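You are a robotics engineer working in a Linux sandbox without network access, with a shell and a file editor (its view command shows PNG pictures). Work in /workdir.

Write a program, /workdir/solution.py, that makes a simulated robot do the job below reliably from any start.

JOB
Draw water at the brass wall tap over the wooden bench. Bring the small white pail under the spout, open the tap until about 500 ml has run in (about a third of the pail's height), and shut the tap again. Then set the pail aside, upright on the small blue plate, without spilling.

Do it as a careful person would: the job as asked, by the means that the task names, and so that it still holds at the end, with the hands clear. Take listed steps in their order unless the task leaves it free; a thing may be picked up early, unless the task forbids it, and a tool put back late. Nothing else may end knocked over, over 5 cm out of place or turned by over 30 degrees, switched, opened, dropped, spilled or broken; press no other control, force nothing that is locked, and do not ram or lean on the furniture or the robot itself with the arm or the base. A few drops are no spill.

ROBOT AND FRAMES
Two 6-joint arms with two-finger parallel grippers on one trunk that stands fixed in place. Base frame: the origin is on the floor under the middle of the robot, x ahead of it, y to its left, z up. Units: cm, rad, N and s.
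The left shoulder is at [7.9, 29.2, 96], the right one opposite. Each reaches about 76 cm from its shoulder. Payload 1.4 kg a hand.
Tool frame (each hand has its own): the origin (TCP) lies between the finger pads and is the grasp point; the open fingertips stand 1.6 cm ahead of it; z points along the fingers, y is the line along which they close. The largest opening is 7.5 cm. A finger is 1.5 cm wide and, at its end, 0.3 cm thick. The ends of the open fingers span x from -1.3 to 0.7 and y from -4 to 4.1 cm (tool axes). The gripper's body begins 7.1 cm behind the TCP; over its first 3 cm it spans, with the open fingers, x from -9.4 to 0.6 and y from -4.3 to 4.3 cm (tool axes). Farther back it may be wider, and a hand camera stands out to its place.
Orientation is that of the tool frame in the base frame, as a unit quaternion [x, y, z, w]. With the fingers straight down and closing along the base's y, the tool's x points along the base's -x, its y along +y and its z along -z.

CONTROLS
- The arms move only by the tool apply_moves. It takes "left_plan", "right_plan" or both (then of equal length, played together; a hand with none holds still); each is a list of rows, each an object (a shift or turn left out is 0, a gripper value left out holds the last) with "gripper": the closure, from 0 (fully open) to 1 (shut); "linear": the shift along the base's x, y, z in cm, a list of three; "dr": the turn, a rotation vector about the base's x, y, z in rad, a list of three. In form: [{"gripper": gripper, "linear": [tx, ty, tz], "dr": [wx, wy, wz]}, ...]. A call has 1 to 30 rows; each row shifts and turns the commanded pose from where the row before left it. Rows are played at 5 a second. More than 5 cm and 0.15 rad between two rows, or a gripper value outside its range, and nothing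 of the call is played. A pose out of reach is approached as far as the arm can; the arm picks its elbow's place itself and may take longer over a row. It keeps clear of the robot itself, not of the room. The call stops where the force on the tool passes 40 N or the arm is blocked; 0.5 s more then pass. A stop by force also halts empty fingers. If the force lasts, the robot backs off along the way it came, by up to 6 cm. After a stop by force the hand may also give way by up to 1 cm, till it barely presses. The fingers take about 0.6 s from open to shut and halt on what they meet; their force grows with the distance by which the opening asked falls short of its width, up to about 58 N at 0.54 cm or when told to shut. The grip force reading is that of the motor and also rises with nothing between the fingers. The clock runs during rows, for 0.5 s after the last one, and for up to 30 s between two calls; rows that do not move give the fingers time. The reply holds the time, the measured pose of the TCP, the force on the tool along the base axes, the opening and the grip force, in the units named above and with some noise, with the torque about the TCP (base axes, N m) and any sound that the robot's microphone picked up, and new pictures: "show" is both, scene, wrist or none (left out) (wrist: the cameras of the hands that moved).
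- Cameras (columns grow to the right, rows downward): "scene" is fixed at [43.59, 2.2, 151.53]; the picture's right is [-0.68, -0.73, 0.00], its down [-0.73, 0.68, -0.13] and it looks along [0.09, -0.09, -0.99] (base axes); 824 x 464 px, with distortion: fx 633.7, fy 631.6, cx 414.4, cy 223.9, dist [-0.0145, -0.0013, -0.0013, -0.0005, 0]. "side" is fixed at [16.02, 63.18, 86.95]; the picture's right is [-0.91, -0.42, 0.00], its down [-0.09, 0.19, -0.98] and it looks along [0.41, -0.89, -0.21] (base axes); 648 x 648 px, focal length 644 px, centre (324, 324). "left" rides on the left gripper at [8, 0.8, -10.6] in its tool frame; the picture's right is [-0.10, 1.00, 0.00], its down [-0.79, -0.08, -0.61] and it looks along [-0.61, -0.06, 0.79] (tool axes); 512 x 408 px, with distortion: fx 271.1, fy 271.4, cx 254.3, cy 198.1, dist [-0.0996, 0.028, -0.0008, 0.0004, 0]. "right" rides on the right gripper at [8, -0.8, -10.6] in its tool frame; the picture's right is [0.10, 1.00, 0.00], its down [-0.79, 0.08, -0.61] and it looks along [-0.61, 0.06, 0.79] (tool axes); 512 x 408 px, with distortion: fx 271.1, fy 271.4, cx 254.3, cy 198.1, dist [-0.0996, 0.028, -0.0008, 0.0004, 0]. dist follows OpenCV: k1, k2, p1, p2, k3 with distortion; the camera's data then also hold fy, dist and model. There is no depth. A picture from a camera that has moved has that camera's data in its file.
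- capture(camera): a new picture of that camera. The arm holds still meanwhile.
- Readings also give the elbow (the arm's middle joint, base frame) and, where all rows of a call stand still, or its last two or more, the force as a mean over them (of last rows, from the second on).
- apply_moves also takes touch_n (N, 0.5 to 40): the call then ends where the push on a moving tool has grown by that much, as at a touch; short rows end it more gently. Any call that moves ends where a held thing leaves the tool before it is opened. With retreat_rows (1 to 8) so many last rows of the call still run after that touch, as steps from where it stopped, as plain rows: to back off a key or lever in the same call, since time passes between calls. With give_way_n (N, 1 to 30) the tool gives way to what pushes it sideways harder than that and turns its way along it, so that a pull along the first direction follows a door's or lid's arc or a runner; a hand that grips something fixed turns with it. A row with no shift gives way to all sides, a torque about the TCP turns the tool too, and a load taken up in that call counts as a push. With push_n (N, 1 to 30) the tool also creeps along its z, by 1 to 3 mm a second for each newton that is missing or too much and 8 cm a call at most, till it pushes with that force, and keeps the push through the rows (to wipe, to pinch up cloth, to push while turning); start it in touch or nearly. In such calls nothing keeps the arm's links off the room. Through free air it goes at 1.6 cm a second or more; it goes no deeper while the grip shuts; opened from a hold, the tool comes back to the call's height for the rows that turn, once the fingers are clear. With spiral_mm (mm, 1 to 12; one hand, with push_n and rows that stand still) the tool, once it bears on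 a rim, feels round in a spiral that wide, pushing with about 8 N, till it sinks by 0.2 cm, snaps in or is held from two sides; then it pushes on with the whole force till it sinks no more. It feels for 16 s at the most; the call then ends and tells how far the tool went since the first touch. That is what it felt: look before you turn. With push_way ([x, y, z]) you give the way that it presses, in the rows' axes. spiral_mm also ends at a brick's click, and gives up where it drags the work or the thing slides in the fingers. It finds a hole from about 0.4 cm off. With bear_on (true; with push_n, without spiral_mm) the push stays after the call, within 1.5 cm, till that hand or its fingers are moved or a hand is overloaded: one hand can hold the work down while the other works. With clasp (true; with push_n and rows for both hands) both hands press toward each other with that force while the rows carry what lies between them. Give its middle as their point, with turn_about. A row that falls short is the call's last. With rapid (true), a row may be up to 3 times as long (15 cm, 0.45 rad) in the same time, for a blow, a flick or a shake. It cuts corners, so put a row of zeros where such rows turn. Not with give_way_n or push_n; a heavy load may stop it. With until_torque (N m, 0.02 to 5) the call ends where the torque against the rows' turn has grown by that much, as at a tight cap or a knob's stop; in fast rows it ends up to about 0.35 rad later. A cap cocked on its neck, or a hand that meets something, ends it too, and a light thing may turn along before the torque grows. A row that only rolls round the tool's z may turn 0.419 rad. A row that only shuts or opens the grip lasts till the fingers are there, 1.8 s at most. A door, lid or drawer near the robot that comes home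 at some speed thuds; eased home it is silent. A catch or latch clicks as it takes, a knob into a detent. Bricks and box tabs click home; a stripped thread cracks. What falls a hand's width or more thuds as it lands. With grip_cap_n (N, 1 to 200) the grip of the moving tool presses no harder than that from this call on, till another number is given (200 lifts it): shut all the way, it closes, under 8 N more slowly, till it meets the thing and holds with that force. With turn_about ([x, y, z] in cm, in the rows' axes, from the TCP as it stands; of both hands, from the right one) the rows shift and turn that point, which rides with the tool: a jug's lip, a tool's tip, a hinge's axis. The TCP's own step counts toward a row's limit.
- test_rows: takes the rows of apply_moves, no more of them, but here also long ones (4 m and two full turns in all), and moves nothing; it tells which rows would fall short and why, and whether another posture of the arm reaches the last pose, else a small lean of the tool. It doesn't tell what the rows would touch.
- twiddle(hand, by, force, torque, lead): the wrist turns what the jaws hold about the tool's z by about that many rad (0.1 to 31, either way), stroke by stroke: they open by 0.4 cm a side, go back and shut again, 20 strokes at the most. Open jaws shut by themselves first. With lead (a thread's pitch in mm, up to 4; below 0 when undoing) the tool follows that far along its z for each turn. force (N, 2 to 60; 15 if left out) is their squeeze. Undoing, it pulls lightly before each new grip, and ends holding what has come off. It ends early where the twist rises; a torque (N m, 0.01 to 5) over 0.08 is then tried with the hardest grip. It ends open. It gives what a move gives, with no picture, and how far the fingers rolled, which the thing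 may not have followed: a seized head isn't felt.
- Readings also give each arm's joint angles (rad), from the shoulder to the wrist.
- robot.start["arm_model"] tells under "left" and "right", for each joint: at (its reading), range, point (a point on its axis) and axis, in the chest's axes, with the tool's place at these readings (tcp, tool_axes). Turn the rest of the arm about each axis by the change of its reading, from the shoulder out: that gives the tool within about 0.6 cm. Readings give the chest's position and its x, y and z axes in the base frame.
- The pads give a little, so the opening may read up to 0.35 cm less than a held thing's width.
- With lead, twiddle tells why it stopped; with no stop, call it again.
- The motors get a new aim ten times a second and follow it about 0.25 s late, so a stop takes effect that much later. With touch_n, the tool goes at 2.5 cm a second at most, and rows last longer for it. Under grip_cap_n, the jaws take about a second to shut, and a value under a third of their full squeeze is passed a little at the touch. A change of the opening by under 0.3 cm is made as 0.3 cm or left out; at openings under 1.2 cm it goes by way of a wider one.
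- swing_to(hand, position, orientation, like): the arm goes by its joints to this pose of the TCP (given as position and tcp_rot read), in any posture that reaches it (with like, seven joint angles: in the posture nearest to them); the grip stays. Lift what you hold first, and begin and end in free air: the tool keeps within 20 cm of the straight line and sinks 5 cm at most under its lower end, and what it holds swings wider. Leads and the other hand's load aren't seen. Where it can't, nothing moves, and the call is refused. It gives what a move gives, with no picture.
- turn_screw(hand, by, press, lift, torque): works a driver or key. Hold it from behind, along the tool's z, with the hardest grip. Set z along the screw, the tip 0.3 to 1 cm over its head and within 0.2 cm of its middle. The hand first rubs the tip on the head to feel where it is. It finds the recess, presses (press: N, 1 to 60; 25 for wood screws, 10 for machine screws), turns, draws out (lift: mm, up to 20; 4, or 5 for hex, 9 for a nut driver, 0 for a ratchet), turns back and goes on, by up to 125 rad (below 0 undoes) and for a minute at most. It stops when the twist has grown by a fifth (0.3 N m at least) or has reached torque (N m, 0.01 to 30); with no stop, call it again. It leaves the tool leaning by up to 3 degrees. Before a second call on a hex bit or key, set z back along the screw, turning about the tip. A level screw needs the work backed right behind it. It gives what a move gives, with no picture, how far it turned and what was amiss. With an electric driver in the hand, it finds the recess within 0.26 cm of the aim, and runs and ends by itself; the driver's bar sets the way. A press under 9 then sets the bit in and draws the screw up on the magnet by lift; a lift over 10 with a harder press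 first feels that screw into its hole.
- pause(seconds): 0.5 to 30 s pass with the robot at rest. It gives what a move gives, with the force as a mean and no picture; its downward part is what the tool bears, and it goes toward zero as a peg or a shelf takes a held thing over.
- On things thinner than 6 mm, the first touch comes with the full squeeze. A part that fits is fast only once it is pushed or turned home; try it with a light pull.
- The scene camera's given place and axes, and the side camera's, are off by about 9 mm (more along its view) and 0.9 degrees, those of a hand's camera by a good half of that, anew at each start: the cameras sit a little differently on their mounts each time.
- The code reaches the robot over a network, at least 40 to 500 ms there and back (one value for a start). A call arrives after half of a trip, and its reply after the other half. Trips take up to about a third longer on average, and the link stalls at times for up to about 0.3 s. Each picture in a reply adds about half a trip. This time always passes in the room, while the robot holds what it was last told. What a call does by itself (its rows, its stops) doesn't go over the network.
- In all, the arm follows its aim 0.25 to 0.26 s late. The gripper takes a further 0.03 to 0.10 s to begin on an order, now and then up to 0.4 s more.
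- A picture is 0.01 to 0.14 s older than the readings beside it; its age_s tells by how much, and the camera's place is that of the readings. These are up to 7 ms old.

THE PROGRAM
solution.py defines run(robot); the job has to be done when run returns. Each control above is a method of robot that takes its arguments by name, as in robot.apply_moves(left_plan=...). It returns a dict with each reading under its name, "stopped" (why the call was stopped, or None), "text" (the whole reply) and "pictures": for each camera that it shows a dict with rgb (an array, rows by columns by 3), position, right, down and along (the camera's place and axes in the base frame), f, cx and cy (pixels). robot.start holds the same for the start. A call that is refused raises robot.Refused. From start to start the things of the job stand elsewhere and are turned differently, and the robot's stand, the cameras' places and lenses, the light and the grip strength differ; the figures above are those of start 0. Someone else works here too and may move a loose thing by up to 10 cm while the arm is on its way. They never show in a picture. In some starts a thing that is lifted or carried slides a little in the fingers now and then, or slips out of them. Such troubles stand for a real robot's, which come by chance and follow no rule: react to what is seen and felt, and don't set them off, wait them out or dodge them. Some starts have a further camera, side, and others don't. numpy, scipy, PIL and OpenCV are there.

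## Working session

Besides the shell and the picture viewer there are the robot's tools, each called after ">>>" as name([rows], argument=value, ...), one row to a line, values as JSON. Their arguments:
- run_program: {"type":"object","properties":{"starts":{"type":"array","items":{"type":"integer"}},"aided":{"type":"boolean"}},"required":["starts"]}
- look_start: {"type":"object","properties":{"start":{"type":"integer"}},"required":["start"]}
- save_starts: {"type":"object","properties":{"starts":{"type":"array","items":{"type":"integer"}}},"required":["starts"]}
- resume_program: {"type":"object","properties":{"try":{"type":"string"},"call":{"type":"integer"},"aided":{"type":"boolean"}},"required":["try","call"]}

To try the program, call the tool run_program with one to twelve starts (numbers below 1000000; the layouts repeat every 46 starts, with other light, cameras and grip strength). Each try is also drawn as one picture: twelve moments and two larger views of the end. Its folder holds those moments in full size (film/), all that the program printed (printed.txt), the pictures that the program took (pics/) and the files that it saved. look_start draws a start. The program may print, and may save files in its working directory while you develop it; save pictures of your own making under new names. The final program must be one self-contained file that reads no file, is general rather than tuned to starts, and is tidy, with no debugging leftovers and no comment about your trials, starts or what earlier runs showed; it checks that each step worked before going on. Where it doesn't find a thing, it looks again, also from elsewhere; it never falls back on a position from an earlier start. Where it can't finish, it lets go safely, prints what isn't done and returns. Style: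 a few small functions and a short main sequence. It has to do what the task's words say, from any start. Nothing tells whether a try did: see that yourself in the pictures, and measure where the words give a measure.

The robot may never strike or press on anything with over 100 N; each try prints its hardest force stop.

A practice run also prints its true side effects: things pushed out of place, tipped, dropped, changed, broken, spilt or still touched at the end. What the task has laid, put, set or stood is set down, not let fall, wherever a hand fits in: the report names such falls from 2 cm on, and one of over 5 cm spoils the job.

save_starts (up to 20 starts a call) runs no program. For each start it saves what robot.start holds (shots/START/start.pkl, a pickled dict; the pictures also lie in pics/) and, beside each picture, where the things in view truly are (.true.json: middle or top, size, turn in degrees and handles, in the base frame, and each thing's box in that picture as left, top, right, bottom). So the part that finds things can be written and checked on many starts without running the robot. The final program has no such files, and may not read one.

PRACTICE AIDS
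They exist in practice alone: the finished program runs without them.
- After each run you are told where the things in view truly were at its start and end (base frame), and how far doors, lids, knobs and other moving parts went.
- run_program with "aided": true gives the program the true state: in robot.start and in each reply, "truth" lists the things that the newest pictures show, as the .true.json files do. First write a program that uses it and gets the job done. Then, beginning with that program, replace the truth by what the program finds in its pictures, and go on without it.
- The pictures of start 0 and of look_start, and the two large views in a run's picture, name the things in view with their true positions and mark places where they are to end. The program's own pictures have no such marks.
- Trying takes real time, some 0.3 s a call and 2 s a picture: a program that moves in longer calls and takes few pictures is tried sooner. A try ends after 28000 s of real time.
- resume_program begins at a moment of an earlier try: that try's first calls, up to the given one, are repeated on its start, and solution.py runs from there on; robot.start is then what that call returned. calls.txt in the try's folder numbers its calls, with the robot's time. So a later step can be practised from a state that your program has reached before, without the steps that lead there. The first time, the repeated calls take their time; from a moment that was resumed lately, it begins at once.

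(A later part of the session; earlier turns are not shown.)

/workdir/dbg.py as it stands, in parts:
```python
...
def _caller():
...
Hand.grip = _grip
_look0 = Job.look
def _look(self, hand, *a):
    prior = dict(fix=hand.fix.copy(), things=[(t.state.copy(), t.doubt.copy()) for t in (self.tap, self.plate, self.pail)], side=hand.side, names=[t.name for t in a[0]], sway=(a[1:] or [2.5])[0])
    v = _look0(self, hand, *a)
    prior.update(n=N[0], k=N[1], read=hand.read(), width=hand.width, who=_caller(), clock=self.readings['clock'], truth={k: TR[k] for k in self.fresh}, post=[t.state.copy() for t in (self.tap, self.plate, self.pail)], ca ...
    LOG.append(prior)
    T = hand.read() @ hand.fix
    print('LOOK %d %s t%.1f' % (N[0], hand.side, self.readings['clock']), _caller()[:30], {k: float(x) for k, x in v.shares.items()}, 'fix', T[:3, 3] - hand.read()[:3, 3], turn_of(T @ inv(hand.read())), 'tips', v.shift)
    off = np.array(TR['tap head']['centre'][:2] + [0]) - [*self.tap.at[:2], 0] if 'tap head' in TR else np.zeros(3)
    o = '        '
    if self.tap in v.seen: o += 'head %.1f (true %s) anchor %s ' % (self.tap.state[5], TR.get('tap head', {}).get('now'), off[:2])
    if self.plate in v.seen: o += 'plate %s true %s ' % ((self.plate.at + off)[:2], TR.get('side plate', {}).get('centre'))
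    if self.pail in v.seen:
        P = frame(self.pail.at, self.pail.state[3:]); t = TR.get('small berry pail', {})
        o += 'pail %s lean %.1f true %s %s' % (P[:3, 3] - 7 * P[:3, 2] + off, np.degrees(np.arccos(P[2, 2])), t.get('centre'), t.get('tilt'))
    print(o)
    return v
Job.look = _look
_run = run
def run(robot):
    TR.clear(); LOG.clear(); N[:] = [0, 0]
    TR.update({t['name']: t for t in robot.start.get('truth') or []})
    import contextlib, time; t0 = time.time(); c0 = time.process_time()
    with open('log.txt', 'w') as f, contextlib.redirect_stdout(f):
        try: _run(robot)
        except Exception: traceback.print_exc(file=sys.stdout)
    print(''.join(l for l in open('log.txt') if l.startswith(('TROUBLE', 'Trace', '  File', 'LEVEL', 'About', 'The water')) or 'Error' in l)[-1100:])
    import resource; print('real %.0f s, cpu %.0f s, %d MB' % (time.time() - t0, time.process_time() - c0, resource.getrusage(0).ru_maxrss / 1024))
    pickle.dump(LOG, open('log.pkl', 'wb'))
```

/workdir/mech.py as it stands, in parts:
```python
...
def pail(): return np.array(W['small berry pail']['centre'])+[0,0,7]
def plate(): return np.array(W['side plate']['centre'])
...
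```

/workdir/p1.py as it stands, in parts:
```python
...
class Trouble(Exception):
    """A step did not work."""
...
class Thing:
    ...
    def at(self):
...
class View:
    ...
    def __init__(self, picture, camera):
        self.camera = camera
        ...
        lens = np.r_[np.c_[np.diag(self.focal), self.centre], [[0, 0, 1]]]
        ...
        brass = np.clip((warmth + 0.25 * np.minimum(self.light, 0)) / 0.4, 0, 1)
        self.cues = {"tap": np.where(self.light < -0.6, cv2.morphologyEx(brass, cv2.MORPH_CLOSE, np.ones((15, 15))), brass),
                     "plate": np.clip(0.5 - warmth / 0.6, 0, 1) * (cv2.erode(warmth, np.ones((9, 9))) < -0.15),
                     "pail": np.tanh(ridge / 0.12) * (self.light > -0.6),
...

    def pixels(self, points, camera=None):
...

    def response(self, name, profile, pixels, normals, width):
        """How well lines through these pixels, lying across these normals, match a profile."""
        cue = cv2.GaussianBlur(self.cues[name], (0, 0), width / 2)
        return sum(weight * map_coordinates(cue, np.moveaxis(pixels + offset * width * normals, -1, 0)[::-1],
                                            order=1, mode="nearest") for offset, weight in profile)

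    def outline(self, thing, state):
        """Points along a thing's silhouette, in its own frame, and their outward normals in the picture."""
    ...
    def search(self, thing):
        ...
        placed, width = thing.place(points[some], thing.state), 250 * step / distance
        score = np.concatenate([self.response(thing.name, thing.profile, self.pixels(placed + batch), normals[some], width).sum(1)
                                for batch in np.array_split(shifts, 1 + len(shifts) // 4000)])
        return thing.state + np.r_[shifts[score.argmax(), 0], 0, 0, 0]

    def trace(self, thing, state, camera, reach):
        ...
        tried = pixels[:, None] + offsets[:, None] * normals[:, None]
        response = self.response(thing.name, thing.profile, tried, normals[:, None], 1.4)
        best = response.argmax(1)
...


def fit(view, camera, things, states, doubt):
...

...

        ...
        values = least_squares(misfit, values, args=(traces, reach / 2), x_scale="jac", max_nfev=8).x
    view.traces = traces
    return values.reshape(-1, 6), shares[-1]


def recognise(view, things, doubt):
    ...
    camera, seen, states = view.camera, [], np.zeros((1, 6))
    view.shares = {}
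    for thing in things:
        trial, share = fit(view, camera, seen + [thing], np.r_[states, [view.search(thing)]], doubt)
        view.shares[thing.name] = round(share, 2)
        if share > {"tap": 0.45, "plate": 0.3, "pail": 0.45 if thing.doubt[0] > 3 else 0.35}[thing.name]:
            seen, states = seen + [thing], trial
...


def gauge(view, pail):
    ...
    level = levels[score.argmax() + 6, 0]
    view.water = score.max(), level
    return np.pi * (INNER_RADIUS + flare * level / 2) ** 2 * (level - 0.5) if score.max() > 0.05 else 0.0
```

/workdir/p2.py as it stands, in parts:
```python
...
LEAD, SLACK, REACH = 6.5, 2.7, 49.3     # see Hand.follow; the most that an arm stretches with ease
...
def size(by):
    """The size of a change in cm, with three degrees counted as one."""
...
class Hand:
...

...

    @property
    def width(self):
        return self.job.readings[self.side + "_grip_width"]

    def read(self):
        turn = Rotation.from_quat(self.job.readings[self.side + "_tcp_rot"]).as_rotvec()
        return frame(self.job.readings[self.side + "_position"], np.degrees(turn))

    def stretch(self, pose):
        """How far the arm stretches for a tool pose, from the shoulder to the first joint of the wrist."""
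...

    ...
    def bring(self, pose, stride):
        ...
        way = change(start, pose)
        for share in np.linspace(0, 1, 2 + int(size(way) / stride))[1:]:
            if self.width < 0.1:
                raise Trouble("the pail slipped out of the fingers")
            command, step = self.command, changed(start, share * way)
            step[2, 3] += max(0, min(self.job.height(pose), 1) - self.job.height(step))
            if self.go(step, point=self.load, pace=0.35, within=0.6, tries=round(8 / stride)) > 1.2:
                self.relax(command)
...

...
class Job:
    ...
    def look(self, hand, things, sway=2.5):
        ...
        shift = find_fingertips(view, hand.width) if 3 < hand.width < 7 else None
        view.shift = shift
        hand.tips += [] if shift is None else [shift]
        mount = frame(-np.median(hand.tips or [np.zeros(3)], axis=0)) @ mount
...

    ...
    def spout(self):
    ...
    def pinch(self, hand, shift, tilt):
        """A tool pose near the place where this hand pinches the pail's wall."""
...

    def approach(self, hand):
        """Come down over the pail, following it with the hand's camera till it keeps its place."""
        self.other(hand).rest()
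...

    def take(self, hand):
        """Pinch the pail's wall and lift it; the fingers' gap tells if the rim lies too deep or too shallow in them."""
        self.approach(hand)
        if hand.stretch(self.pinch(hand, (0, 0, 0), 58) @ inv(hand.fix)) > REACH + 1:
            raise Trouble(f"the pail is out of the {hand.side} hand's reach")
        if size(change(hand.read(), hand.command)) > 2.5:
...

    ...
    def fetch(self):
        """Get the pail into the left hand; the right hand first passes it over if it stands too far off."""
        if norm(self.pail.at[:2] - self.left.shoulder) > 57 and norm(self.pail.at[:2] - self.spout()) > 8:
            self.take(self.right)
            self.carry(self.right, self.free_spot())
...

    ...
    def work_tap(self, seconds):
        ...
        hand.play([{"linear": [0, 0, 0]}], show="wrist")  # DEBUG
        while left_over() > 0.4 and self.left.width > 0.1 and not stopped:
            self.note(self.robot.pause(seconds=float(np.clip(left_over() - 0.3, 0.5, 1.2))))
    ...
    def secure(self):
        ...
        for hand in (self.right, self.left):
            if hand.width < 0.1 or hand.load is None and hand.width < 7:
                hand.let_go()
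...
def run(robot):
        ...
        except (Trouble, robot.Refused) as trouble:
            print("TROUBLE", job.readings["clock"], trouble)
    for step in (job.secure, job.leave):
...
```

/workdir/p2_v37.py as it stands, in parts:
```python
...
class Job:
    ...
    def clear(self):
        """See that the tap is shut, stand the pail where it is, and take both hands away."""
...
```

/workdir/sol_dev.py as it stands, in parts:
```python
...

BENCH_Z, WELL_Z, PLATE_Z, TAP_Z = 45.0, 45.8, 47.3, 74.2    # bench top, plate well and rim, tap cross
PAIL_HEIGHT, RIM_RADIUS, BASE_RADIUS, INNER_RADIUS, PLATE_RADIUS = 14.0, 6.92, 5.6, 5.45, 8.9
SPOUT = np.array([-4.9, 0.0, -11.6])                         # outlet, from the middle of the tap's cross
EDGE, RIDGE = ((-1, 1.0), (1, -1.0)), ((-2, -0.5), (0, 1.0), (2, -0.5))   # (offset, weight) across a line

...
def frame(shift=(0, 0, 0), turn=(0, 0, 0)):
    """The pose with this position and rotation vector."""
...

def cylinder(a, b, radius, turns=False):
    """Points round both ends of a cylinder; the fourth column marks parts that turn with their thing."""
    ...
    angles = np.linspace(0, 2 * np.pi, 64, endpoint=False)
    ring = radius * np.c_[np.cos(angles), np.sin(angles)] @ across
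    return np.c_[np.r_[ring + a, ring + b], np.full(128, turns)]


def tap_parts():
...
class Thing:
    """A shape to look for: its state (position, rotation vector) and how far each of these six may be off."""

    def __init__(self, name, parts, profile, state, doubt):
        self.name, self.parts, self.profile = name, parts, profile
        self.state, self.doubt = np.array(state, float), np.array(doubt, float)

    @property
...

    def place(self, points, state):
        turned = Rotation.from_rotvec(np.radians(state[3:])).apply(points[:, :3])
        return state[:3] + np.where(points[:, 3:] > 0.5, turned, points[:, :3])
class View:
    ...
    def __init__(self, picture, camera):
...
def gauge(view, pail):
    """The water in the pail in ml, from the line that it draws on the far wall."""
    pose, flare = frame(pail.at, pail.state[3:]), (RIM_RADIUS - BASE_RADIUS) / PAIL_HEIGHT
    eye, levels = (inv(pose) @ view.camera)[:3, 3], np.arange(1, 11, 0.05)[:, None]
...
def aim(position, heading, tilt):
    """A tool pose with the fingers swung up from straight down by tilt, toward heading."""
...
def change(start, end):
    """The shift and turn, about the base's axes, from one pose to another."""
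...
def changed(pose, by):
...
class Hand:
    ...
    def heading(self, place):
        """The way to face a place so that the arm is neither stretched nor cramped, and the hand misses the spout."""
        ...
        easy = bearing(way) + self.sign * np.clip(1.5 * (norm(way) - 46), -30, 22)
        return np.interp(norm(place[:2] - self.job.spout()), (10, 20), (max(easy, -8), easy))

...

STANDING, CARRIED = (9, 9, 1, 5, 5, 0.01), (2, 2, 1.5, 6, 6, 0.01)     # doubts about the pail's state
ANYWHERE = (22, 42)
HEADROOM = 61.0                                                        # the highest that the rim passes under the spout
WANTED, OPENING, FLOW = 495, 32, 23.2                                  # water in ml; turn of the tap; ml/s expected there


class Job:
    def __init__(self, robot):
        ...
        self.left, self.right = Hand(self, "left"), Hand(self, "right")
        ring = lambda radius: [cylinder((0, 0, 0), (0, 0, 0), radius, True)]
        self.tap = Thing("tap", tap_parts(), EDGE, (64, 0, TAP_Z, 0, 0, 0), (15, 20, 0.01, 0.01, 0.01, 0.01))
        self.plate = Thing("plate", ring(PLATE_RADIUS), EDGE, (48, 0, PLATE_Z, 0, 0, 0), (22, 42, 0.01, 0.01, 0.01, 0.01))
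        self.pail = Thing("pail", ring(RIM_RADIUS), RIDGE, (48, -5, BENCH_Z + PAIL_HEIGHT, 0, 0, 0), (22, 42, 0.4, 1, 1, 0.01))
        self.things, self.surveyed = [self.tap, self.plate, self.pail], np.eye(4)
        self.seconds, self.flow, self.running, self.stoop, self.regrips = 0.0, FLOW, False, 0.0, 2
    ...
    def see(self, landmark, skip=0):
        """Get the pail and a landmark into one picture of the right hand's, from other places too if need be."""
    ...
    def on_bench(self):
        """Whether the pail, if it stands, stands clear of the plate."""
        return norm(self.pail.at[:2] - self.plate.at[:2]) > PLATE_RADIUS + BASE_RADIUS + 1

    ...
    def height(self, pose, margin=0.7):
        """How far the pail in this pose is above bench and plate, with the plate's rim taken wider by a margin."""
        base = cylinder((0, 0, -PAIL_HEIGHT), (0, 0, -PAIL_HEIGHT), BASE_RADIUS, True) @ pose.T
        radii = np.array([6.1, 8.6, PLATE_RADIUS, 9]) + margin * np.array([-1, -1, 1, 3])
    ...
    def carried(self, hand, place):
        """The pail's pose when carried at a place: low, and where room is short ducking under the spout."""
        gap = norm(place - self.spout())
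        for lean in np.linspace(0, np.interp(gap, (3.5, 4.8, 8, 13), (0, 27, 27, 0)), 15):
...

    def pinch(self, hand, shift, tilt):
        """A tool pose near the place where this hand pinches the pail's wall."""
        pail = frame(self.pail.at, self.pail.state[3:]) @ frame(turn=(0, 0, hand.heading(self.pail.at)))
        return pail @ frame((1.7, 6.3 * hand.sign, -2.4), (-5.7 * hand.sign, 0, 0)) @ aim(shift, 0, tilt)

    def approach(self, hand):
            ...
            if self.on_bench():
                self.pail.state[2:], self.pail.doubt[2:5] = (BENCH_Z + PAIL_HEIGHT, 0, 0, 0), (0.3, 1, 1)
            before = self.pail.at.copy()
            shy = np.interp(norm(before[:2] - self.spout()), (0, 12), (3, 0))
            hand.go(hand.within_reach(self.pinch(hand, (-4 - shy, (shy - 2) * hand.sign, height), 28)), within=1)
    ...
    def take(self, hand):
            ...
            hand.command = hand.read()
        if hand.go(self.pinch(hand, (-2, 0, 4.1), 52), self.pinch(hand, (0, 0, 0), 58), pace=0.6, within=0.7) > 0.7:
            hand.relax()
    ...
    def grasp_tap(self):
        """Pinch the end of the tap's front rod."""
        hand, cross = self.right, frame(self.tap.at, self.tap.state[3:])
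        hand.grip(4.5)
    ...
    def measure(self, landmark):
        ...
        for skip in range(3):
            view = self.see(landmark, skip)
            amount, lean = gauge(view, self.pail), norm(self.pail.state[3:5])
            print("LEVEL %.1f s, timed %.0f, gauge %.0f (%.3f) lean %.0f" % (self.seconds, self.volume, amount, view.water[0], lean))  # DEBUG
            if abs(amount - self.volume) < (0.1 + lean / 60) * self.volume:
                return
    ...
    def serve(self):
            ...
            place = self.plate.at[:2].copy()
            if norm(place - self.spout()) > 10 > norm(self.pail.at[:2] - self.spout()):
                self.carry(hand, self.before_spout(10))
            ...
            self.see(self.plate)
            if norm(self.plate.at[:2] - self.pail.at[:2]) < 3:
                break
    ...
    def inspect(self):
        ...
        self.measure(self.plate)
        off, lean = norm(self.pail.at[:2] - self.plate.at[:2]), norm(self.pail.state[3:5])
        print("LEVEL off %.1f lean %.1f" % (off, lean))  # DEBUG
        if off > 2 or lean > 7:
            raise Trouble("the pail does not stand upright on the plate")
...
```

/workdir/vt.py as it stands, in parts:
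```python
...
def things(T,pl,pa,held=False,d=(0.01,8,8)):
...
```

```bash
cd /workdir && cp p1.py p1_v47.py && cp p2.py p2_v47.py && cp dbg.py dbg_v47.py && python - <<'E'
import re
def sub(s, a, b):
    assert s.count(a) == 1, (s.count(a), a)
    return s.replace(a, b)
p1 = open('p1.py').read(); p2 = open('p2.py').read()
# ---- p1: debugging attributes out, long lines wrapped
p1 = sub(p1, "    view.traces = traces\n", "")
p1 = sub(p1, "    view.shares = {}\n", "")
p1 = sub(p1, "        view.shares[thing.name] = round(share, 2)\n", "")
p1 = sub(p1, "    view.water = score.max(), level\n", "")
p1 = sub(p1, """        self.cues = {"tap": np.where(self.light < -0.6, cv2.morphologyEx(brass, cv2.MORPH_CLOSE, np.ones((15, 15))), brass),
""", """        bridged = cv2.morphologyEx(brass, cv2.MORPH_CLOSE, np.ones((15, 15)))
        self.cues = {"tap": np.where(self.light < -0.6, bridged, brass),
""")
p1 = sub(p1, """        score = np.concatenate([self.response(thing.name, thing.profile, self.pixels(placed + batch), normals[some], width).sum(1)
""", """        score = np.concatenate([self.response(thing, self.pixels(placed + batch), normals[some], width).sum(1)
""")
p1 = sub(p1, """    def response(self, name, profile, pixels, normals, width):
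        \"\"\"How well lines through these pixels, lying across these normals, match a profile.\"\"\"
        cue = cv2.GaussianBlur(self.cues[name], (0, 0), width / 2)
""", """    def response(self, thing, pixels, normals, width):
        \"\"\"How well lines through these pixels, lying across these normals, match a thing's outline.\"\"\"
        cue = cv2.GaussianBlur(self.cues[thing.name], (0, 0), width / 2)
""")
p1 = sub(p1, "for offset, weight in profile)", "for offset, weight in thing.profile)")
p1 = sub(p1, "self.response(thing.name, thing.profile, tried,", "self.response(thing, tried,")
# ---- p2: debugging lines out
p2 = ''.join(l for l in p2.splitlines(True) if '# DEBUG' not in l)
p2 = sub(p2, "        view.shift = shift\n", "")
p2 = sub(p2, """            print("TROUBLE", job.readings["clock"], trouble)""", """            print(f"Setback: {trouble}.")""")
# ---- holding
p2 = sub(p2, """    def read(self):
""", """    @property
    def pinches(self):
        return 0.1 < self.width < 2

    def read(self):
""")
p2 = sub(p2, """            if self.width < 0.1:
                raise Trouble("the pail slipped""", """            if not self.pinches:
                raise Trouble("the pail slipped""")
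p2 = sub(p2, "self.left.width > 0.1 and not stopped", "self.left.pinches and not stopped")
p2 = sub(p2, "if hand.width < 0.1 or hand.load is None and hand.width < 7:", "if hand.width < 7 and (hand.load is None or not hand.pinches):")
# ---- tries by the length of the step
p2 = sub(p2, """        for share in np.linspace(0, 1, 2 + int(size(way) / stride))[1:]:
""", """        strides = 1 + int(size(way) / stride)
        tries = round(8 / max(size(way) / strides, 1.5))
        for share in np.arange(1, strides + 1) / strides:
""")
p2 = sub(p2, "within=0.6, tries=round(8 / stride))", "within=0.6, tries=tries)")
# ---- the hand by its reach
p2 = sub(p2, """    def approach(self, hand):
""", """    def taker(self):
        \"\"\"The hand to take the pail: the left one, unless the pail stands too far off for it.\"\"\"
        left, right = (hand.stretch(self.pinch(hand, (0, 0, 0), 58)) for hand in (self.left, self.right))
        far = norm(self.pail.at[:2] - self.left.shoulder) > 57 and norm(self.pail.at[:2] - self.spout()) > 8
        return self.right if far or left > max(REACH + 0.5, right) else self.left

    def approach(self, hand):
""")
p2 = sub(p2, "        if hand.stretch(self.pinch(hand, (0, 0, 0), 58) @ inv(hand.fix)) > REACH + 1:\n",
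             "        if hand.stretch(self.pinch(hand, (0, 0, 0), 58)) > REACH + 1 and hand is not self.taker():\n")
p2 = sub(p2, "        if norm(self.pail.at[:2] - self.left.shoulder) > 57 and norm(self.pail.at[:2] - self.spout()) > 8:\n            self.take(self.right)",
             "        if self.taker() is self.right:\n            self.take(self.right)")
open('p1.py', 'w').write(p1); open('p2.py', 'w').write(p2)
E
cat p1.py p2.py | awk 'length>120{print NR": "length": "$0}'; grep -n "shares\|traces\|\.water\|\.shift" vt.py rv.py fx*.py
```

```text
297: 128:         worst = max((change(pose, changed(self.command, way[-1])) for pose in (before, poses[-1])), key=lambda by: norm(by[:3]))
383: 122: WANTED, OPENING, FLOW = 495, 32, 23.2                                  # water in ml; turn of the tap; ml/s expected there
392: 122:         self.plate = Thing("plate", ring(PLATE_RADIUS), EDGE, (48, 0, PLATE_Z, 0, 0, 0), (22, 42, 0.01, 0.01, 0.01, 0.01))
393: 127:         self.pail = Thing("pail", ring(RIM_RADIUS), RIDGE, (48, -5, BENCH_Z + PAIL_HEIGHT, 0, 0, 0), (22, 42, 0.4, 1, 1, 0.01))
565: 128:         hand.load = inv(hand.read()) @ frame(self.pail.at, self.pail.state[3:]) @ frame(turn=(0, 0, hand.heading(self.pail.at)))
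vt.py:23:        print(f,v.shares,'%.1fs'%(time.time()-t0),'dp',v.camera[:3,3]-C[:3,3],'dr',turn_of(v.camera@inv(C)))
rv.py:18:        p,v=redo(l); im=drawn(p,v,v.seen); print(l['n'],l['file'],l['who'],{k:float(x) for k,x in v.shares.items()})
rv.py:19:        cv2.putText(im,f"{l['n']} {l['who'][:20]} "+' '.join('%.2f'%x for x in v.shares.values()),(3,400),0,.45,(0,255,0),1); ims.append(im)
fx.py:22:        rows.append(dict(n=l['n'],who=l['who'],read=l['read'],cam=cam(p),used=l['camera'],true=C3,shares=(s0,sh)))
fx2.py:5:    good=[r for r in rows if min(r['shares'])>0.55 and r['shares'][0]>0.7 and 'survey' not in r['who']]
```

```bash
cd /workdir && python - <<'E'
import re
def sub(s, a, b, n=1):
    assert s.count(a) == n, (s.count(a), a)
    return s.replace(a, b)
p1 = open('p1.py').read(); p2 = open('p2.py').read()
p1 = sub(p1, """def cylinder(a, b""", """def apart(a, b):
    \"\"\"The level distance between two places.\"\"\"
    return norm(a[:2] - b[:2])


def cylinder(a, b""")
p1 = sub(p1, """    def place(self, points, state):
""", """    @property
    def pose(self):
        return frame(self.at, self.state[3:])

    @property
    def lean(self):
        return norm(self.state[3:5])

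    def place(self, points, state):
""")
p1 = sub(p1, "pose, flare = frame(pail.at, pail.state[3:]), ", "pose, flare = pail.pose, ")
p2 = sub(p2, "frame(self.pail.at, self.pail.state[3:])", "self.pail.pose", 3)
p2 = sub(p2, "frame(self.tap.at, self.tap.state[3:])", "self.tap.pose", 2)
p2 = sub(p2, """        worst = max((change(pose, changed(self.command, way[-1])) for pose in (before, poses[-1])), key=lambda by: norm(by[:3]))
""", """        leads = [change(pose, changed(self.command, way[-1])) for pose in (before, poses[-1])]
        worst = max(leads, key=lambda by: norm(by[:3]))
""")
p2 = sub(p2, """STANDING, CARRIED = (9, 9, 1, 5, 5, 0.01), (2, 2, 1.5, 6, 6, 0.01)     # doubts about the pail's state
ANYWHERE = (22, 42)
HEADROOM = 61.0                                                        # the highest that the rim passes under the spout
WANTED, OPENING, FLOW = 495, 32, 23.2                                  # water in ml; turn of the tap; ml/s expected there
""", """STANDING, CARRIED = (9, 9, 1, 5, 5, 0.01), (2, 2, 1.5, 6, 6, 0.01)    # doubts about the pail's state
ANYWHERE, FLAT = (22, 42), (0.01,) * 4     # doubts about a place on the bench; about a height and turn that are known
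HEADROOM = 61.0                            # the highest that the rim passes under the spout
WANTED, OPENING, FLOW = 495, 32, 23.2      # water in ml; turn of the tap; ml/s expected at that turn
""")
p2 = sub(p2, """        ring = lambda radius: [cylinder((0, 0, 0), (0, 0, 0), radius, True)]
        self.tap = Thing("tap", tap_parts(), EDGE, (64, 0, TAP_Z, 0, 0, 0), (15, 20, 0.01, 0.01, 0.01, 0.01))
        self.plate = Thing("plate", ring(PLATE_RADIUS), EDGE, (48, 0, PLATE_Z, 0, 0, 0), (22, 42, 0.01, 0.01, 0.01, 0.01))
        self.pail = Thing("pail", ring(RIM_RADIUS), RIDGE, (48, -5, BENCH_Z + PAIL_HEIGHT, 0, 0, 0), (22, 42, 0.4, 1, 1, 0.01))
""", """        self.tap = Thing("tap", tap_parts(), EDGE, (64, 0, TAP_Z), (15, 20, *FLAT))
        self.plate = Thing("plate", [ring(PLATE_RADIUS)], EDGE, (48, 0, PLATE_Z), (*ANYWHERE, *FLAT))
        self.pail = Thing("pail", [ring(RIM_RADIUS)], RIDGE, (48, -5, RIM_Z), (*ANYWHERE, 0.4, 1, 1, 0.01))
""")
p1 = sub(p1, """    def __init__(self, name, parts, profile, state, doubt):
        self.name, self.parts, self.profile = name, parts, profile
        self.state, self.doubt = np.array(state, float), np.array(doubt, float)
""", """    def __init__(self, name, parts, profile, near, doubt):
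        self.name, self.parts, self.profile = name, parts, profile
        self.state, self.doubt = np.r_[near, 0.0, 0.0, 0.0], np.array(doubt, float)
""")
p1 = sub(p1, """    ring = radius * np.c_[np.cos(angles), np.sin(angles)] @ across
    return np.c_[np.r_[ring + a, ring + b], np.full(128, turns)]
""", """    circle = radius * np.c_[np.cos(angles), np.sin(angles)] @ across
    return np.c_[np.r_[circle + a, circle + b], np.full(128, turns)]


def ring(radius, height=0):
    return cylinder((0, 0, height), (0, 0, height), radius, True)
""")
p1 = sub(p1, """BENCH_Z, WELL_Z, PLATE_Z, TAP_Z = 45.0, 45.8, 47.3, 74.2    # bench top, plate well and rim, tap cross
PAIL_HEIGHT, RIM_RADIUS, BASE_RADIUS, INNER_RADIUS, PLATE_RADIUS = 14.0, 6.92, 5.6, 5.45, 8.9
""", """BENCH_Z, WELL_Z, PLATE_Z, TAP_Z = 45.0, 45.8, 47.3, 74.2     # bench top, plate well and rim, tap cross
PAIL_HEIGHT, RIM_RADIUS, BASE_RADIUS, INNER_RADIUS, PLATE_RADIUS = 14.0, 6.92, 5.6, 5.45, 8.9
RIM_Z = BENCH_Z + PAIL_HEIGHT
""")
p2 = sub(p2, "(BENCH_Z + PAIL_HEIGHT, 0, 0, 0)", "(RIM_Z, 0, 0, 0)")
p2 = sub(p2, "cylinder((0, 0, -PAIL_HEIGHT), (0, 0, -PAIL_HEIGHT), BASE_RADIUS, True) @ pose.T", "ring(BASE_RADIUS, -PAIL_HEIGHT) @ pose.T")
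# level distances
for a, b in [("norm(place[:2] - self.job.spout())", "apart(place, self.job.spout())"),
             ("norm(self.pail.at[:2] - self.plate.at[:2]) > PLATE", "apart(self.pail.at, self.plate.at) > PLATE"),
             ("gap = norm(place - self.spout())", "gap = apart(place, self.spout())"),
             ("norm(self.pail.at[:2] - self.left.shoulder)", "apart(self.pail.at, self.left.shoulder)"),
             ("norm(before[:2] - self.spout())", "apart(before, self.spout())"),
             ("if norm(place - self.spout()) > 10 >", "if apart(place, self.spout()) > 10 >"),
             ("norm(self.plate.at[:2] - self.pail.at[:2])", "apart(self.plate.at, self.pail.at)")]:
    p2 = sub(p2, a, b)
p2 = sub(p2, "norm(self.pail.at[:2] - self.spout())", "apart(self.pail.at, self.spout())", 3)
p2 = sub(p2, """        off, lean = norm(self.pail.at[:2] - self.plate.at[:2]), norm(self.pail.state[3:5])
        if off > 2 or lean > 7:
""", """        if apart(self.pail.at, self.plate.at) > 2 or self.pail.lean > 7:
""")
p2 = sub(p2, """            view = self.see(landmark, skip)
            amount, lean = gauge(view, self.pail), norm(self.pail.state[3:5])
            if abs(amount - self.volume) < (0.1 + lean / 60) * self.volume:
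""", """            amount = gauge(self.see(landmark, skip), self.pail)
            if abs(amount - self.volume) < (0.1 + self.pail.lean / 60) * self.volume:
""")
# the pail as a hand faces it
p2 = sub(p2, """    def pinch(self, hand, shift, tilt):
        \"\"\"A tool pose near the place where this hand pinches the pail's wall.\"\"\"
        pail = self.pail.pose @ frame(turn=(0, 0, hand.heading(self.pail.at)))
        return pail @ frame((1.7, 6.3 * hand.sign, -2.4), (-5.7 * hand.sign, 0, 0)) @ aim(shift, 0, tilt)
""", """    def faced(self, hand):
        \"\"\"The pail's pose, turned the way that this hand faces it.\"\"\"
        return self.pail.pose @ frame(turn=(0, 0, hand.heading(self.pail.at)))

    def pinch(self, hand, shift=(0, 0, 0), tilt=58):
        \"\"\"A tool pose at or near the place where this hand pinches the pail's wall.\"\"\"
        return self.faced(hand) @ frame((1.7, 6.3 * hand.sign, -2.4), (-5.7 * hand.sign, 0, 0)) @ aim(shift, 0, tilt)

    def strain(self, hand):
        \"\"\"How far beyond its easy reach this arm has to stretch to pinch the pail.\"\"\"
        return hand.stretch(self.pinch(hand) @ inv(hand.fix)) - REACH
""")
p2 = sub(p2, """        left, right = (hand.stretch(self.pinch(hand, (0, 0, 0), 58)) for hand in (self.left, self.right))
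""", "")
p2 = sub(p2, "if far or left > max(REACH + 0.5, right) else", "if far or self.strain(self.left) > max(1, self.strain(self.right)) else")
p2 = sub(p2, "if hand.stretch(self.pinch(hand, (0, 0, 0), 58)) > REACH + 1 and", "if self.strain(hand) > 1 and")
p2 = sub(p2, "self.pinch(hand, (0, 0, 0), 58), pace=0.6", "self.pinch(hand), pace=0.6")
p2 = sub(p2, "inv(hand.read()) @ self.pail.pose @ frame(turn=(0, 0, hand.heading(self.pail.at)))", "inv(hand.read()) @ self.faced(hand)")
open('p1.py', 'w').write(p1); open('p2.py', 'w').write(p2)
d = open('dbg.py').read()
d = sub(d, "_look0 = Job.look\n", """SH = {}; TIP = [None]
_fit0 = fit
def fit(view, camera, things, *a):
    out = _fit0(view, camera, things, *a); SH[things[-1].name] = round(out[1], 2); return out
_tips0 = find_fingertips
def find_fingertips(*a):
    TIP[0] = _tips0(*a); return TIP[0]
_gauge0 = gauge; JOB = [None]
def gauge(view, pail):
    g = _gauge0(view, pail); j = JOB[0]
    print('LEVEL %.1f s, timed %.0f, gauge %.0f lean %.1f off %.1f' % (j.seconds, j.volume, g, pail.lean, apart(pail.at, j.plate.at))); return g
_look0 = Job.look
""")
d = sub(d, "    v = _look0(self, hand, *a)\n", "    SH.clear(); TIP[0] = None; JOB[0] = self\n    v = _look0(self, hand, *a)\n")
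d = sub(d, "v.shares.items()", "SH.items()"); d = sub(d, "v.shift)", "TIP[0])")
d = sub(d, "('TROUBLE', 'Trace'", "('Setback', 'Trace'")
d = sub(d, "    print(o)\n", "    print(o)\n    if 'check_shut' in _caller()[:12]: print('LEVEL head %.1f' % self.tap.state[5])\n")
open('dbg.py', 'w').write(d)
E
cat p1.py p2.py | awk 'length>120{print NR": "length": "$0}'; cat p1.py p2.py dbg.py > solution.py; python -c "import solution"; cat p1.py p2.py > sol_dev.py; python -m pyflakes sol_dev.py 2>&1 | head; python plan2.py 1 0 13 44 | head; cat vt.py | head -30
```

```text
python3.13: No module named pyflakes
import sys,time; from p1 import *; from geo import pic,load; from mont import mont
np.set_printoptions(precision=2,suppress=True,linewidth=170)
def cam(p):
    C=np.eye(4); C[:3,:3]=Rotation.from_matrix(np.array([p['right'],p['down'],p['along']]).T).as_matrix(); C[:3,3]=p['position']; return C
def things(T,pl,pa,held=False,d=(0.01,8,8)):
    return [Thing('tap',tap_parts(),EDGE,[*T,TAP_Z,0,0,0],[d[0],d[0],.01,.01,.01,5]),
      Thing('plate',[cylinder((0,0,0),(0,0,0),PLATE_RADIUS)],EDGE,[*pl,PLATE_Z,0,0,0],[d[1],d[1],.01,.01,.01,.01]),
      Thing('pail',[cylinder((0,0,0),(0,0,0),RIM_RADIUS,True)],RIDGE,[*pa,0,0,0],[d[2],d[2],2,8,8,.01] if held else [d[2],d[2],.05,.3,.3,.01])]
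def drawn(p,v,seen,z=1):
    K=np.r_[np.c_[np.diag(v.focal),v.centre],[[0,0,1]]]
    im=cv2.undistort(p['rgb'][:,:,::-1].copy(),K,np.array(p['dist'],float)); im=cv2.resize(im,None,fx=z,fy=z,interpolation=cv2.INTER_CUBIC)
    for t in seen:
        P,n=v.outline(t,t.state)
        for u in (v.pixels(t.place(P,t.state))+.5)*z: 
            if 0<=u[0]<im.shape[1] and 0<=u[1]<im.shape[0]: im[int(u[1]),int(u[0])]=(0,0,255) if t.name!='tap' else (0,255,0)
    return im
if __name__=='__main__':
    P='runs/008_start4/pics/'; ims=[]
    for f,pa,held,d in [('003_right',(48,-15,59),0,(20,40,40)),('006_right',(48,-15,59),0,(20,40,40)),('009_right',(58,-21,59),0,(.01,8,8)),('013_right',(58,-21,59),0,(.01,8,8)),('033_right',(48,-10,59),0,(.01,8,8)),('037_left',(48,-10,59),0,(.01,8,8)),('040_left',(48,-10,59),0,(.01,8,8)),('058_right',(54,4,63),1,(.01,8,3)),('069_right',(61,2,62),1,(.01,8,3)),('075_right',(61,2,62),1,(.01,8,3)),('097_right',(61,2,62),1,(.01,8,3)),('152_right',(60,7,61),1,(.01,8,3))]:
        p=pic(P+f); t0=time.time(); C=cam(p); v=View(p,C)
        th=things((64,0) if d[0]>1 else (69.1,0),(48,0) if d[0]>1 else (58.5,7.9),pa,held,d)
        seen=recognise(v,th,[1.2]*3+[3]*3)
        print(f,v.shares,'%.1fs'%(time.time()-t0),'dp',v.camera[:3,3]-C[:3,3],'dr',turn_of(v.camera@inv(C)))
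        for t in seen: print('     ',t.name,t.state)
        ims.append(drawn(p,v,seen))
    mont(ims,'v/a.png',3,512)Traceback (most recent call last):
  File "/workdir/plan2.py", line 23, in <module>
    j.carry(h,j.before_spout(10)); j.carry(h,j.before_spout(3.5)); j.hold(lambda:frame((0,0,1.6))@j.standing(h,j.before_spout(3.2),-14,1),0); n1=len(P); j.seconds=20; j.hold(lambda:j.carried(h,j.before_spout(3.5)),0)
    ~~~~~~~^^^^^^^^^^^^^^^^^^^^^^
  File "/workdir/sol_dev.py", line 535, in carry
    elif not hand.bring(goal(), 3):
             ~~~~~~~~~~^^^^^^^^^^^
  File "/workdir/sol_dev.py", line 362, in bring
    raise Trouble("the pail slipped out of the fingers")
sol_dev.Trouble: the pail slipped out of the fingers
```

>>> run_program(starts=[13,44,21,12,31,16,4,15,59,90,67,105], aided=true)

```text
start 13: the program ran to its end; ended at 269 s after 160 calls; force stops 0; side effects: none; picture: runs/048_start13/film.png
truly, at the start (base frame, cm): small berry pail middle [55.5, -6.3, 52.0], turned 101.0 degrees; side plate middle [46.4, 22.2, 46.2], turned -115.0 degrees; shower heat control middle [68.9, -47.5, 104.0], turned to 0.0 degrees (shut 0.0, open 180.0)
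truly, at the end (base frame, cm): small berry pail middle [47.7, 21.3, 53.0], turned 96.0 degrees; side plate middle [47.5, 21.5, 46.2], turned -113.0 degrees; shower flow control middle [68.9, -22.5, 104.0], turned to 0.0 degrees (shut 0.0, open 90.0)
truly, parts that move: shower heat control turns from 0 (shut) to 180 (open) degrees: 0 at the start, 0 to 0 on the way, 0 at the end; shower flow control turns from 0 (shut) to 90 (open) degrees: 0 at the start, 0 to 0 on the way, 0 at the end; tap head turns from 0 (shut) to 85 (open) degrees: 0 at the start, 0 to 30.5 on the way, -0 at the end
LEVEL head 0.2
LEVEL 12.4 s, timed 288, gauge 276 lean 12.0 off 24.1
LEVEL head -0.9
Setback: the left arm stopped: stopped in row 9 (left hand): the arm was blocked; the commanded pose is now the measured one.
LEVEL 21.6 s, timed 501, gauge 490 lean 4.3 off 0.8
About 501 ml drawn; the tap is shut; the pail stands on the plate.

real 481 s, cpu 17 s, 156 MB

start 44: the program ran to its end; ended at 338 s after 203 calls; force stops 0; side effects: none; picture: runs/048_start44/film.png
truly, at the start (base frame, cm): small berry pail middle [59.0, -7.3, 52.0], turned -85.0 degrees; side plate middle [53.0, 14.1, 46.2], turned -53.0 degrees; shower flow control middle [68.9, -17.5, 104.0], turned to 0.0 degrees (shut 0.0, open 90.0); tap head middle [69.1, 5.0, 73.5], turned to 0.0 degrees (shut 0.0, open 85.0)
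truly, at the end (base frame, cm): small berry pail middle [53.7, 13.2, 52.7], turned -63.0 degrees; side plate middle [53.5, 13.3, 46.2], turned -49.0 degrees; shower flow control middle [68.9, -17.5, 104.0], turned to 0.0 degrees (shut 0.0, open 90.0)
truly, parts that move: shower flow control turns from 0 (shut) to 90 (open) degrees: 0 at the start, 0 to 0 on the way, 0 at the end; tap head turns from 0 (shut) to 85 (open) degrees: 0 at the start, 0 to 30.8 on the way, -0 at the end
LEVEL head 0.5
LEVEL 12.4 s, timed 288, gauge 292 lean 9.4 off 10.5
LEVEL head 1.1
LEVEL 21.5 s, timed 499, gauge 506 lean 1.4 off 9.9
LEVEL 21.5 s, timed 499, gauge 506 lean 1.8 off 0.7
About 499 ml drawn; the tap is shut; the pail stands on the plate.

real 563 s, cpu 23 s, 153 MB

start 21: the program ran to its end; ended at 555 s after 248 calls; force stops 0; side effects: small berry pail was let fall 4 cm into its place; picture: runs/048_start21/film.png
truly, at the start (base frame, cm): small berry pail middle [51.3, -10.2, 52.0], turned -137.0 degrees; side plate middle [45.1, 16.2, 46.2], turned 27.0 degrees; shower flow control middle [68.9, -22.5, 104.0], turned to 0.0 degrees (shut 0.0, open 90.0); tap head middle [69.1, 0.0, 73.5], turned to 0.0 degrees (shut 0.0, open 85.0)
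truly, at the end (base frame, cm): small berry pail middle [55.5, 8.7, 53.4], turned -94.0 degrees; side plate middle [44.5, 15.6, 46.2], turned 35.0 degrees; shower flow control middle [68.9, -22.5, 104.0], turned to 0.0 degrees (shut 0.0, open 90.0)
truly, parts that move: shower flow control turns from 0 (shut) to 90 (open) degrees: 0 at the start, 0 to 0 on the way, 0 at the end; tap head turns from 0 (shut) to 85 (open) degrees: 0 at the start, 0 to 31 on the way, -0 at the end
LEVEL head -0.0
LEVEL 12.7 s, timed 295, gauge 297 lean 12.3 off 21.0
LEVEL head -0.8
Setback: the left arm stopped: stopped in row 8 (left hand): the arm was blocked; the commanded pose is now the measured one.
Setback: the left arm stopped: stopped in row 7 (left hand): the arm was blocked; the commanded pose is now the measured one.
Setback: the left arm stopped: stopped in row 4 (left hand): the held thing left the tool; the commanded pose is now the measured one.
Setback: the pail is not where it was.
Setback: the pail is not where it was.
Setback: the pail is not where it was.
Setback: the pail is not where it was.
Setback: tap, plate and pail were not all found.
Setback: the pail is not where it was.
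Setback: the pail is not where it was.
Setback: the pail is not where it was.
Setback: the pail is not where it was.
About 501 ml drawn; the tap is shut; NOT DONE: the filled pail is not standing on the plate.

real 862 s, cpu 54 s, 153 MB

start 12: the program ran to its end; ended at 245 s after 145 calls; force stops 0; side effects: none; picture: runs/048_start12/film.png
truly, at the start (base frame, cm): small berry pail middle [44.9, -7.3, 52.0], turned 151.0 degrees; side plate middle [43.2, 23.7, 46.2], turned -13.0 degrees; shower flow control middle [63.9, -17.5, 104.0], turned to 0.0 degrees (shut 0.0, open 90.0); tap head middle [64.1, 5.0, 73.5], turned to 0.0 degrees (shut 0.0, open 85.0)
truly, at the end (base frame, cm): small berry pail middle [43.5, 23.2, 52.9], turned 160.0 degrees; side plate middle [43.4, 23.2, 46.2], turned -11.0 degrees; shower flow control middle [63.9, -17.5, 104.0], turned to 0.0 degrees (shut 0.0, open 90.0)
truly, parts that move: shower flow control turns from 0 (shut) to 90 (open) degrees: 0 at the start, 0 to 0 on the way, 0 at the end; tap head turns from 0 (shut) to 85 (open) degrees: 0 at the start, 0 to 30.8 on the way, -0 at the end
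LEVEL head 0.9
LEVEL 12.4 s, timed 288, gauge 308 lean 12.6 off 20.8
LEVEL head 0.2
LEVEL 21.6 s, timed 501, gauge 479 lean 1.2 off 20.7
LEVEL 21.6 s, timed 501, gauge 501 lean 2.6 off 0.6
About 501 ml drawn; the tap is shut; the pail stands on the plate.

real 423 s, cpu 19 s, 157 MB

start 31: the program ran to its end; ended at 260 s after 153 calls; force stops 0; side effects: none; picture: runs/048_start31/film.png
truly, at the start (base frame, cm): small berry pail middle [53.9, -11.4, 52.0], turned 137.0 degrees; side plate middle [51.7, 12.3, 46.2], turned -91.0 degrees; shower flow control middle [63.9, -17.5, 104.0], turned to 0.0 degrees (shut 0.0, open 90.0); tap head middle [64.1, 5.0, 73.5], turned to 0.0 degrees (shut 0.0, open 85.0)
truly, at the end (base frame, cm): small berry pail middle [52.7, 11.2, 52.7], turned 173.0 degrees; side plate middle [52.5, 11.2, 46.2], turned -85.0 degrees; shower flow control middle [63.9, -17.5, 104.0], turned to 0.0 degrees (shut 0.0, open 90.0); tap head middle [64.1, 5.0, 73.5], turned to -0.0 degrees (shut 0.0, open 85.0)
truly, parts that move: shower flow control turns from 0 (shut) to 90 (open) degrees: 0 at the start, 0 to 0 on the way, 0 at the end; tap head turns from 0 (shut) to 85 (open) degrees: 0 at the start, 0 to 30.8 on the way, -0 at the end
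Setback: the pail is not where it was.
LEVEL head 1.1
LEVEL 12.4 s, timed 288, gauge 302 lean 12.2 off 6.6
LEVEL head 0.5
LEVEL 21.6 s, timed 501, gauge 506 lean 2.3 off 6.6
LEVEL 21.6 s, timed 501, gauge 490 lean 1.8 off 0.8
About 501 ml drawn; the tap is shut; the pail stands on the plate.

real 425 s, cpu 22 s, 153 MB

start 16: the program ran to its end; ended at 334 s after 192 calls; force stops 0; side effects: none; picture: runs/048_start16/film.png
truly, at the start (base frame, cm): small berry pail middle [60.9, -20.0, 52.0], turned -158.0 degrees; side plate middle [46.3, 9.0, 46.2], turned 106.0 degrees; shower flow control middle [68.9, -17.5, 104.0], turned to 0.0 degrees (shut 0.0, open 90.0); tap head middle [69.1, 5.0, 73.5], turned to 0.0 degrees (shut 0.0, open 85.0); shower heat control middle [68.9, -42.5, 104.0], turned to 0.0 degrees (shut 0.0, open 180.0)
truly, at the end (base frame, cm): small berry pail middle [46.9, 7.9, 52.7], turned -117.0 degrees; side plate middle [46.8, 7.9, 46.2], turned 111.0 degrees; shower flow control middle [68.9, -17.5, 104.0], turned to 0.0 degrees (shut 0.0, open 90.0); shower heat control middle [68.9, -42.5, 104.0], turned to 0.0 degrees (shut 0.0, open 180.0)
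truly, parts that move: shower flow control turns from 0 (shut) to 90 (open) degrees: 0 at the start, 0 to 0 on the way, 0 at the end; tap head turns from 0 (shut) to 85 (open) degrees: 0 at the start, 0 to 30.8 on the way, -0 at the end; shower heat control turns from 0 (shut) to 180 (open) degrees: 0 at the start, 0 to 0 on the way, 0 at the end
LEVEL head 0.4
LEVEL 12.7 s, timed 295, gauge 308 lean 10.3 off 15.0
LEVEL head 0.8
LEVEL 21.8 s, timed 506, gauge 506 lean 2.6 off 15.0
LEVEL 21.8 s, timed 506, gauge 506 lean 2.4 off 0.8
About 506 ml drawn; the tap is shut; the pail stands on the plate.

real 569 s, cpu 19 s, 154 MB

start 4: the program ran to its end; ended at 382 s after 212 calls; force stops 0; side effects: none; picture: runs/048_start4/film.png
truly, at the start (base frame, cm): small berry pail middle [58.1, -20.8, 52.0], turned -117.0 degrees; side plate middle [58.5, 7.9, 46.2], turned -180.0 degrees; shower flow control middle [68.9, -22.5, 104.0], turned to 0.0 degrees (shut 0.0, open 90.0); tap head middle [69.1, 0.0, 73.5], turned to 0.0 degrees (shut 0.0, open 85.0)
truly, at the end (base frame, cm): small berry pail middle [59.2, 6.1, 52.7], turned -92.0 degrees; side plate middle [59.0, 6.3, 46.2], turned -169.0 degrees; shower flow control middle [68.9, -22.5, 104.0], turned to 0.0 degrees (shut 0.0, open 90.0)
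truly, parts that move: shower flow control turns from 0 (shut) to 90 (open) degrees: 0 at the start, 0 to 0 on the way, 0 at the end; tap head turns from 0 (shut) to 85 (open) degrees: 0 at the start, 0 to 31.1 on the way, -0 at the end
Setback: the pail has slid too far in the fingers.
LEVEL head 0.2
LEVEL 11.8 s, timed 274, gauge 287 lean 10.7 off 5.7
LEVEL head -0.7
LEVEL 21.6 s, timed 501, gauge 495 lean 1.9 off 5.1
Setback: the left arm stopped: stopped in row 7 (left hand): the arm was blocked; the commanded pose is now the measured one.
LEVEL held up 181 hold<carry<serve<wor
LEVEL 21.6 s, timed 501, gauge 506 lean 2.0 off 0.4
About 501 ml drawn; the tap is shut; the pail stands on the plate.

real 550 s, cpu 24 s, 154 MB

start 15: the program ran to its end; ended at 272 s after 145 calls; force stops 0; side effects: none; picture: runs/048_start15/film.png
truly, at the start (base frame, cm): small berry pail middle [46.4, -11.5, 52.0], turned 22.0 degrees; side plate middle [50.6, 23.8, 46.2], turned 70.0 degrees; shower flow control middle [68.9, -22.5, 104.0], turned to 0.0 degrees (shut 0.0, open 90.0)
truly, at the end (base frame, cm): small berry pail middle [52.2, 23.1, 52.7], turned 55.0 degrees; side plate middle [52.3, 23.1, 46.2], turned 70.0 degrees; shower flow control middle [68.9, -22.5, 104.0], turned to 0.0 degrees (shut 0.0, open 90.0)
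truly, parts that move: shower flow control turns from 0 (shut) to 90 (open) degrees: 0 at the start, 0 to 0 on the way, 0 at the end; tap head turns from 0 (shut) to 85 (open) degrees: 0 at the start, 0 to 29.5 on the way, -0 at the end
LEVEL head 0.4
LEVEL 12.5 s, timed 290, gauge 276 lean 10.1 off 22.9
LEVEL head -0.6
LEVEL 21.2 s, timed 492, gauge 468 lean 1.2 off 22.7
LEVEL 21.2 s, timed 492, gauge 473 lean 4.0 off 1.0
About 492 ml drawn; the tap is shut; the pail stands on the plate.

real 464 s, cpu 16 s, 158 MB

start 59: the program ran to its end; ended at 295 s after 155 calls; force stops 0; side effects: none; picture: runs/048_start59/film.png
truly, at the start (base frame, cm): small berry pail middle [55.5, -6.3, 52.0], turned 101.0 degrees; side plate middle [46.4, 22.2, 46.2], turned -115.0 degrees; shower heat control middle [68.9, -47.5, 104.0], turned to 0.0 degrees (shut 0.0, open 180.0)
truly, at the end (base frame, cm): small berry pail middle [47.3, 21.5, 52.7], turned 108.0 degrees; side plate middle [47.3, 21.6, 46.2], turned -114.0 degrees; shower flow control middle [68.9, -22.5, 104.0], turned to 0.0 degrees (shut 0.0, open 90.0)
truly, parts that move: shower heat control turns from 0 (shut) to 180 (open) degrees: 0 at the start, 0 to 0 on the way, 0 at the end; shower flow control turns from 0 (shut) to 90 (open) degrees: 0 at the start, 0 to 0 on the way, 0 at the end; tap head turns from 0 (shut) to 85 (open) degrees: 0 at the start, 0 to 30.6 on the way, -0 at the end
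LEVEL head -0.8
LEVEL 11.8 s, timed 274, gauge 271 lean 10.7 off 24.3
LEVEL head -2.8
LEVEL 21.7 s, timed 503, gauge 468 lean 1.5 off 25.0
Setback: the left arm stopped: stopped in row 8 (left hand): the arm was blocked; the commanded pose is now the measured one.
LEVEL 21.7 s, timed 503, gauge 495 lean 1.5 off 0.8
About 503 ml drawn; the tap is shut; the pail stands on the plate.

real 462 s, cpu 19 s, 157 MB

start 90: the program ran to its end; ended at 347 s after 195 calls; force stops 0; side effects: none; picture: runs/048_start90/film.png
truly, at the start (base frame, cm): small berry pail middle [59.0, -7.3, 52.0], turned -85.0 degrees; side plate middle [53.0, 14.1, 46.2], turned -53.0 degrees; tap head middle [69.1, 5.0, 73.5], turned to 0.0 degrees (shut 0.0, open 85.0); shower heat control middle [68.9, -42.5, 104.0], turned to 0.0 degrees (shut 0.0, open 180.0)
truly, at the end (base frame, cm): small berry pail middle [53.8, 13.2, 52.7], turned -34.0 degrees; side plate middle [53.9, 13.3, 46.2], turned -49.0 degrees; shower flow control middle [68.9, -17.5, 104.0], turned to 0.0 degrees (shut 0.0, open 90.0); shower heat control middle [68.9, -42.5, 104.0], turned to 0.0 degrees (shut 0.0, open 180.0)
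truly, parts that move: tap head turns from 0 (shut) to 85 (open) degrees: 0 at the start, 0 to 31.3 on the way, -0 at the end; shower heat control turns from 0 (shut) to 180 (open) degrees: 0 at the start, 0 to 0 on the way, 0 at the end; shower flow control turns from 0 (shut) to 90 (open) degrees: 0 at the start, 0 to 0 on the way, 0 at the end
LEVEL head -0.6
LEVEL 11.7 s, timed 271, gauge 276 lean 12.3 off 10.4
LEVEL head -0.5
LEVEL 21.5 s, timed 499, gauge 512 lean 1.5 off 10.1
LEVEL 21.5 s, timed 499, gauge 518 lean 1.1 off 0.5
About 499 ml drawn; the tap is shut; the pail stands on the plate.

real 550 s, cpu 22 s, 153 MB

start 67: the program ran to its end; ended at 291 s after 164 calls; force stops 0; side effects: none; picture: runs/048_start67/film.png
truly, at the start (base frame, cm): small berry pail middle [51.3, -10.2, 52.0], turned -137.0 degrees; side plate middle [45.1, 16.2, 46.2], turned 27.0 degrees; tap head middle [69.1, 0.0, 73.5], turned to 0.0 degrees (shut 0.0, open 85.0); shower flow control middle [68.9, -22.5, 104.0], turned to 0.0 degrees (shut 0.0, open 90.0)
truly, at the end (base frame, cm): small berry pail middle [45.4, 15.8, 52.7], turned -146.0 degrees; side plate middle [45.2, 15.8, 46.2], turned 29.0 degrees; shower flow control middle [68.9, -22.5, 104.0], turned to 0.0 degrees (shut 0.0, open 90.0)
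truly, parts that move: tap head turns from 0 (shut) to 85 (open) degrees: 0 at the start, 0 to 31.2 on the way, -0 at the end; shower flow control turns from 0 (shut) to 90 (open) degrees: 0 at the start, 0 to 0 on the way, 0 at the end
LEVEL head -0.6
LEVEL 12.3 s, timed 285, gauge 292 lean 13.2 off 21.2
LEVEL head -1.0
Setback: the left arm stopped: stopped in row 9 (left hand): the arm was blocked; the commanded pose is now the measured one.
Setback: the left arm stopped: stopped in row 8 (left hand): the arm was blocked; the commanded pose is now the measured one.
LEVEL 21.5 s, timed 499, gauge 501 lean 2.1 off 0.8
About 499 ml drawn; the tap is shut; the pail stands on the plate.

real 500 s, cpu 17 s, 157 MB

start 105: the program ran to its end; ended at 280 s after 160 calls; force stops 0; side effects: none; picture: runs/048_start105/film.png
truly, at the start (base frame, cm): small berry pail middle [55.5, -6.3, 52.0], turned 101.0 degrees; side plate middle [46.4, 22.2, 46.2], turned -115.0 degrees; shower flow control middle [68.9, -22.5, 104.0], turned to 0.0 degrees (shut 0.0, open 90.0); tap head middle [69.1, 0.0, 73.5], turned to 0.0 degrees (shut 0.0, open 85.0)
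truly, at the end (base frame, cm): small berry pail middle [46.9, 21.7, 52.7], turned 120.0 degrees; side plate middle [47.2, 21.5, 46.2], turned -112.0 degrees; shower flow control middle [68.9, -22.5, 104.0], turned to 0.0 degrees (shut 0.0, open 90.0)
truly, parts that move: shower flow control turns from 0 (shut) to 90 (open) degrees: 0 at the start, 0 to 0 on the way, 0 at the end; tap head turns from 0 (shut) to 85 (open) degrees: 0 at the start, 0 to 30.5 on the way, -0 at the end
LEVEL head -1.5
LEVEL 12.4 s, timed 288, gauge 287 lean 13.2 off 24.8
LEVEL head -1.1
LEVEL 21.5 s, timed 499, gauge 479 lean 2.3 off 24.9
Setback: the left arm stopped: stopped in row 9 (left hand): the arm was blocked; the commanded pose is now the measured one.
LEVEL 21.5 s, timed 499, gauge 490 lean 1.3 off 0.8
About 499 ml drawn; the tap is shut; the pail stands on the plate.

real 484 s, cpu 17 s, 153 MB
```

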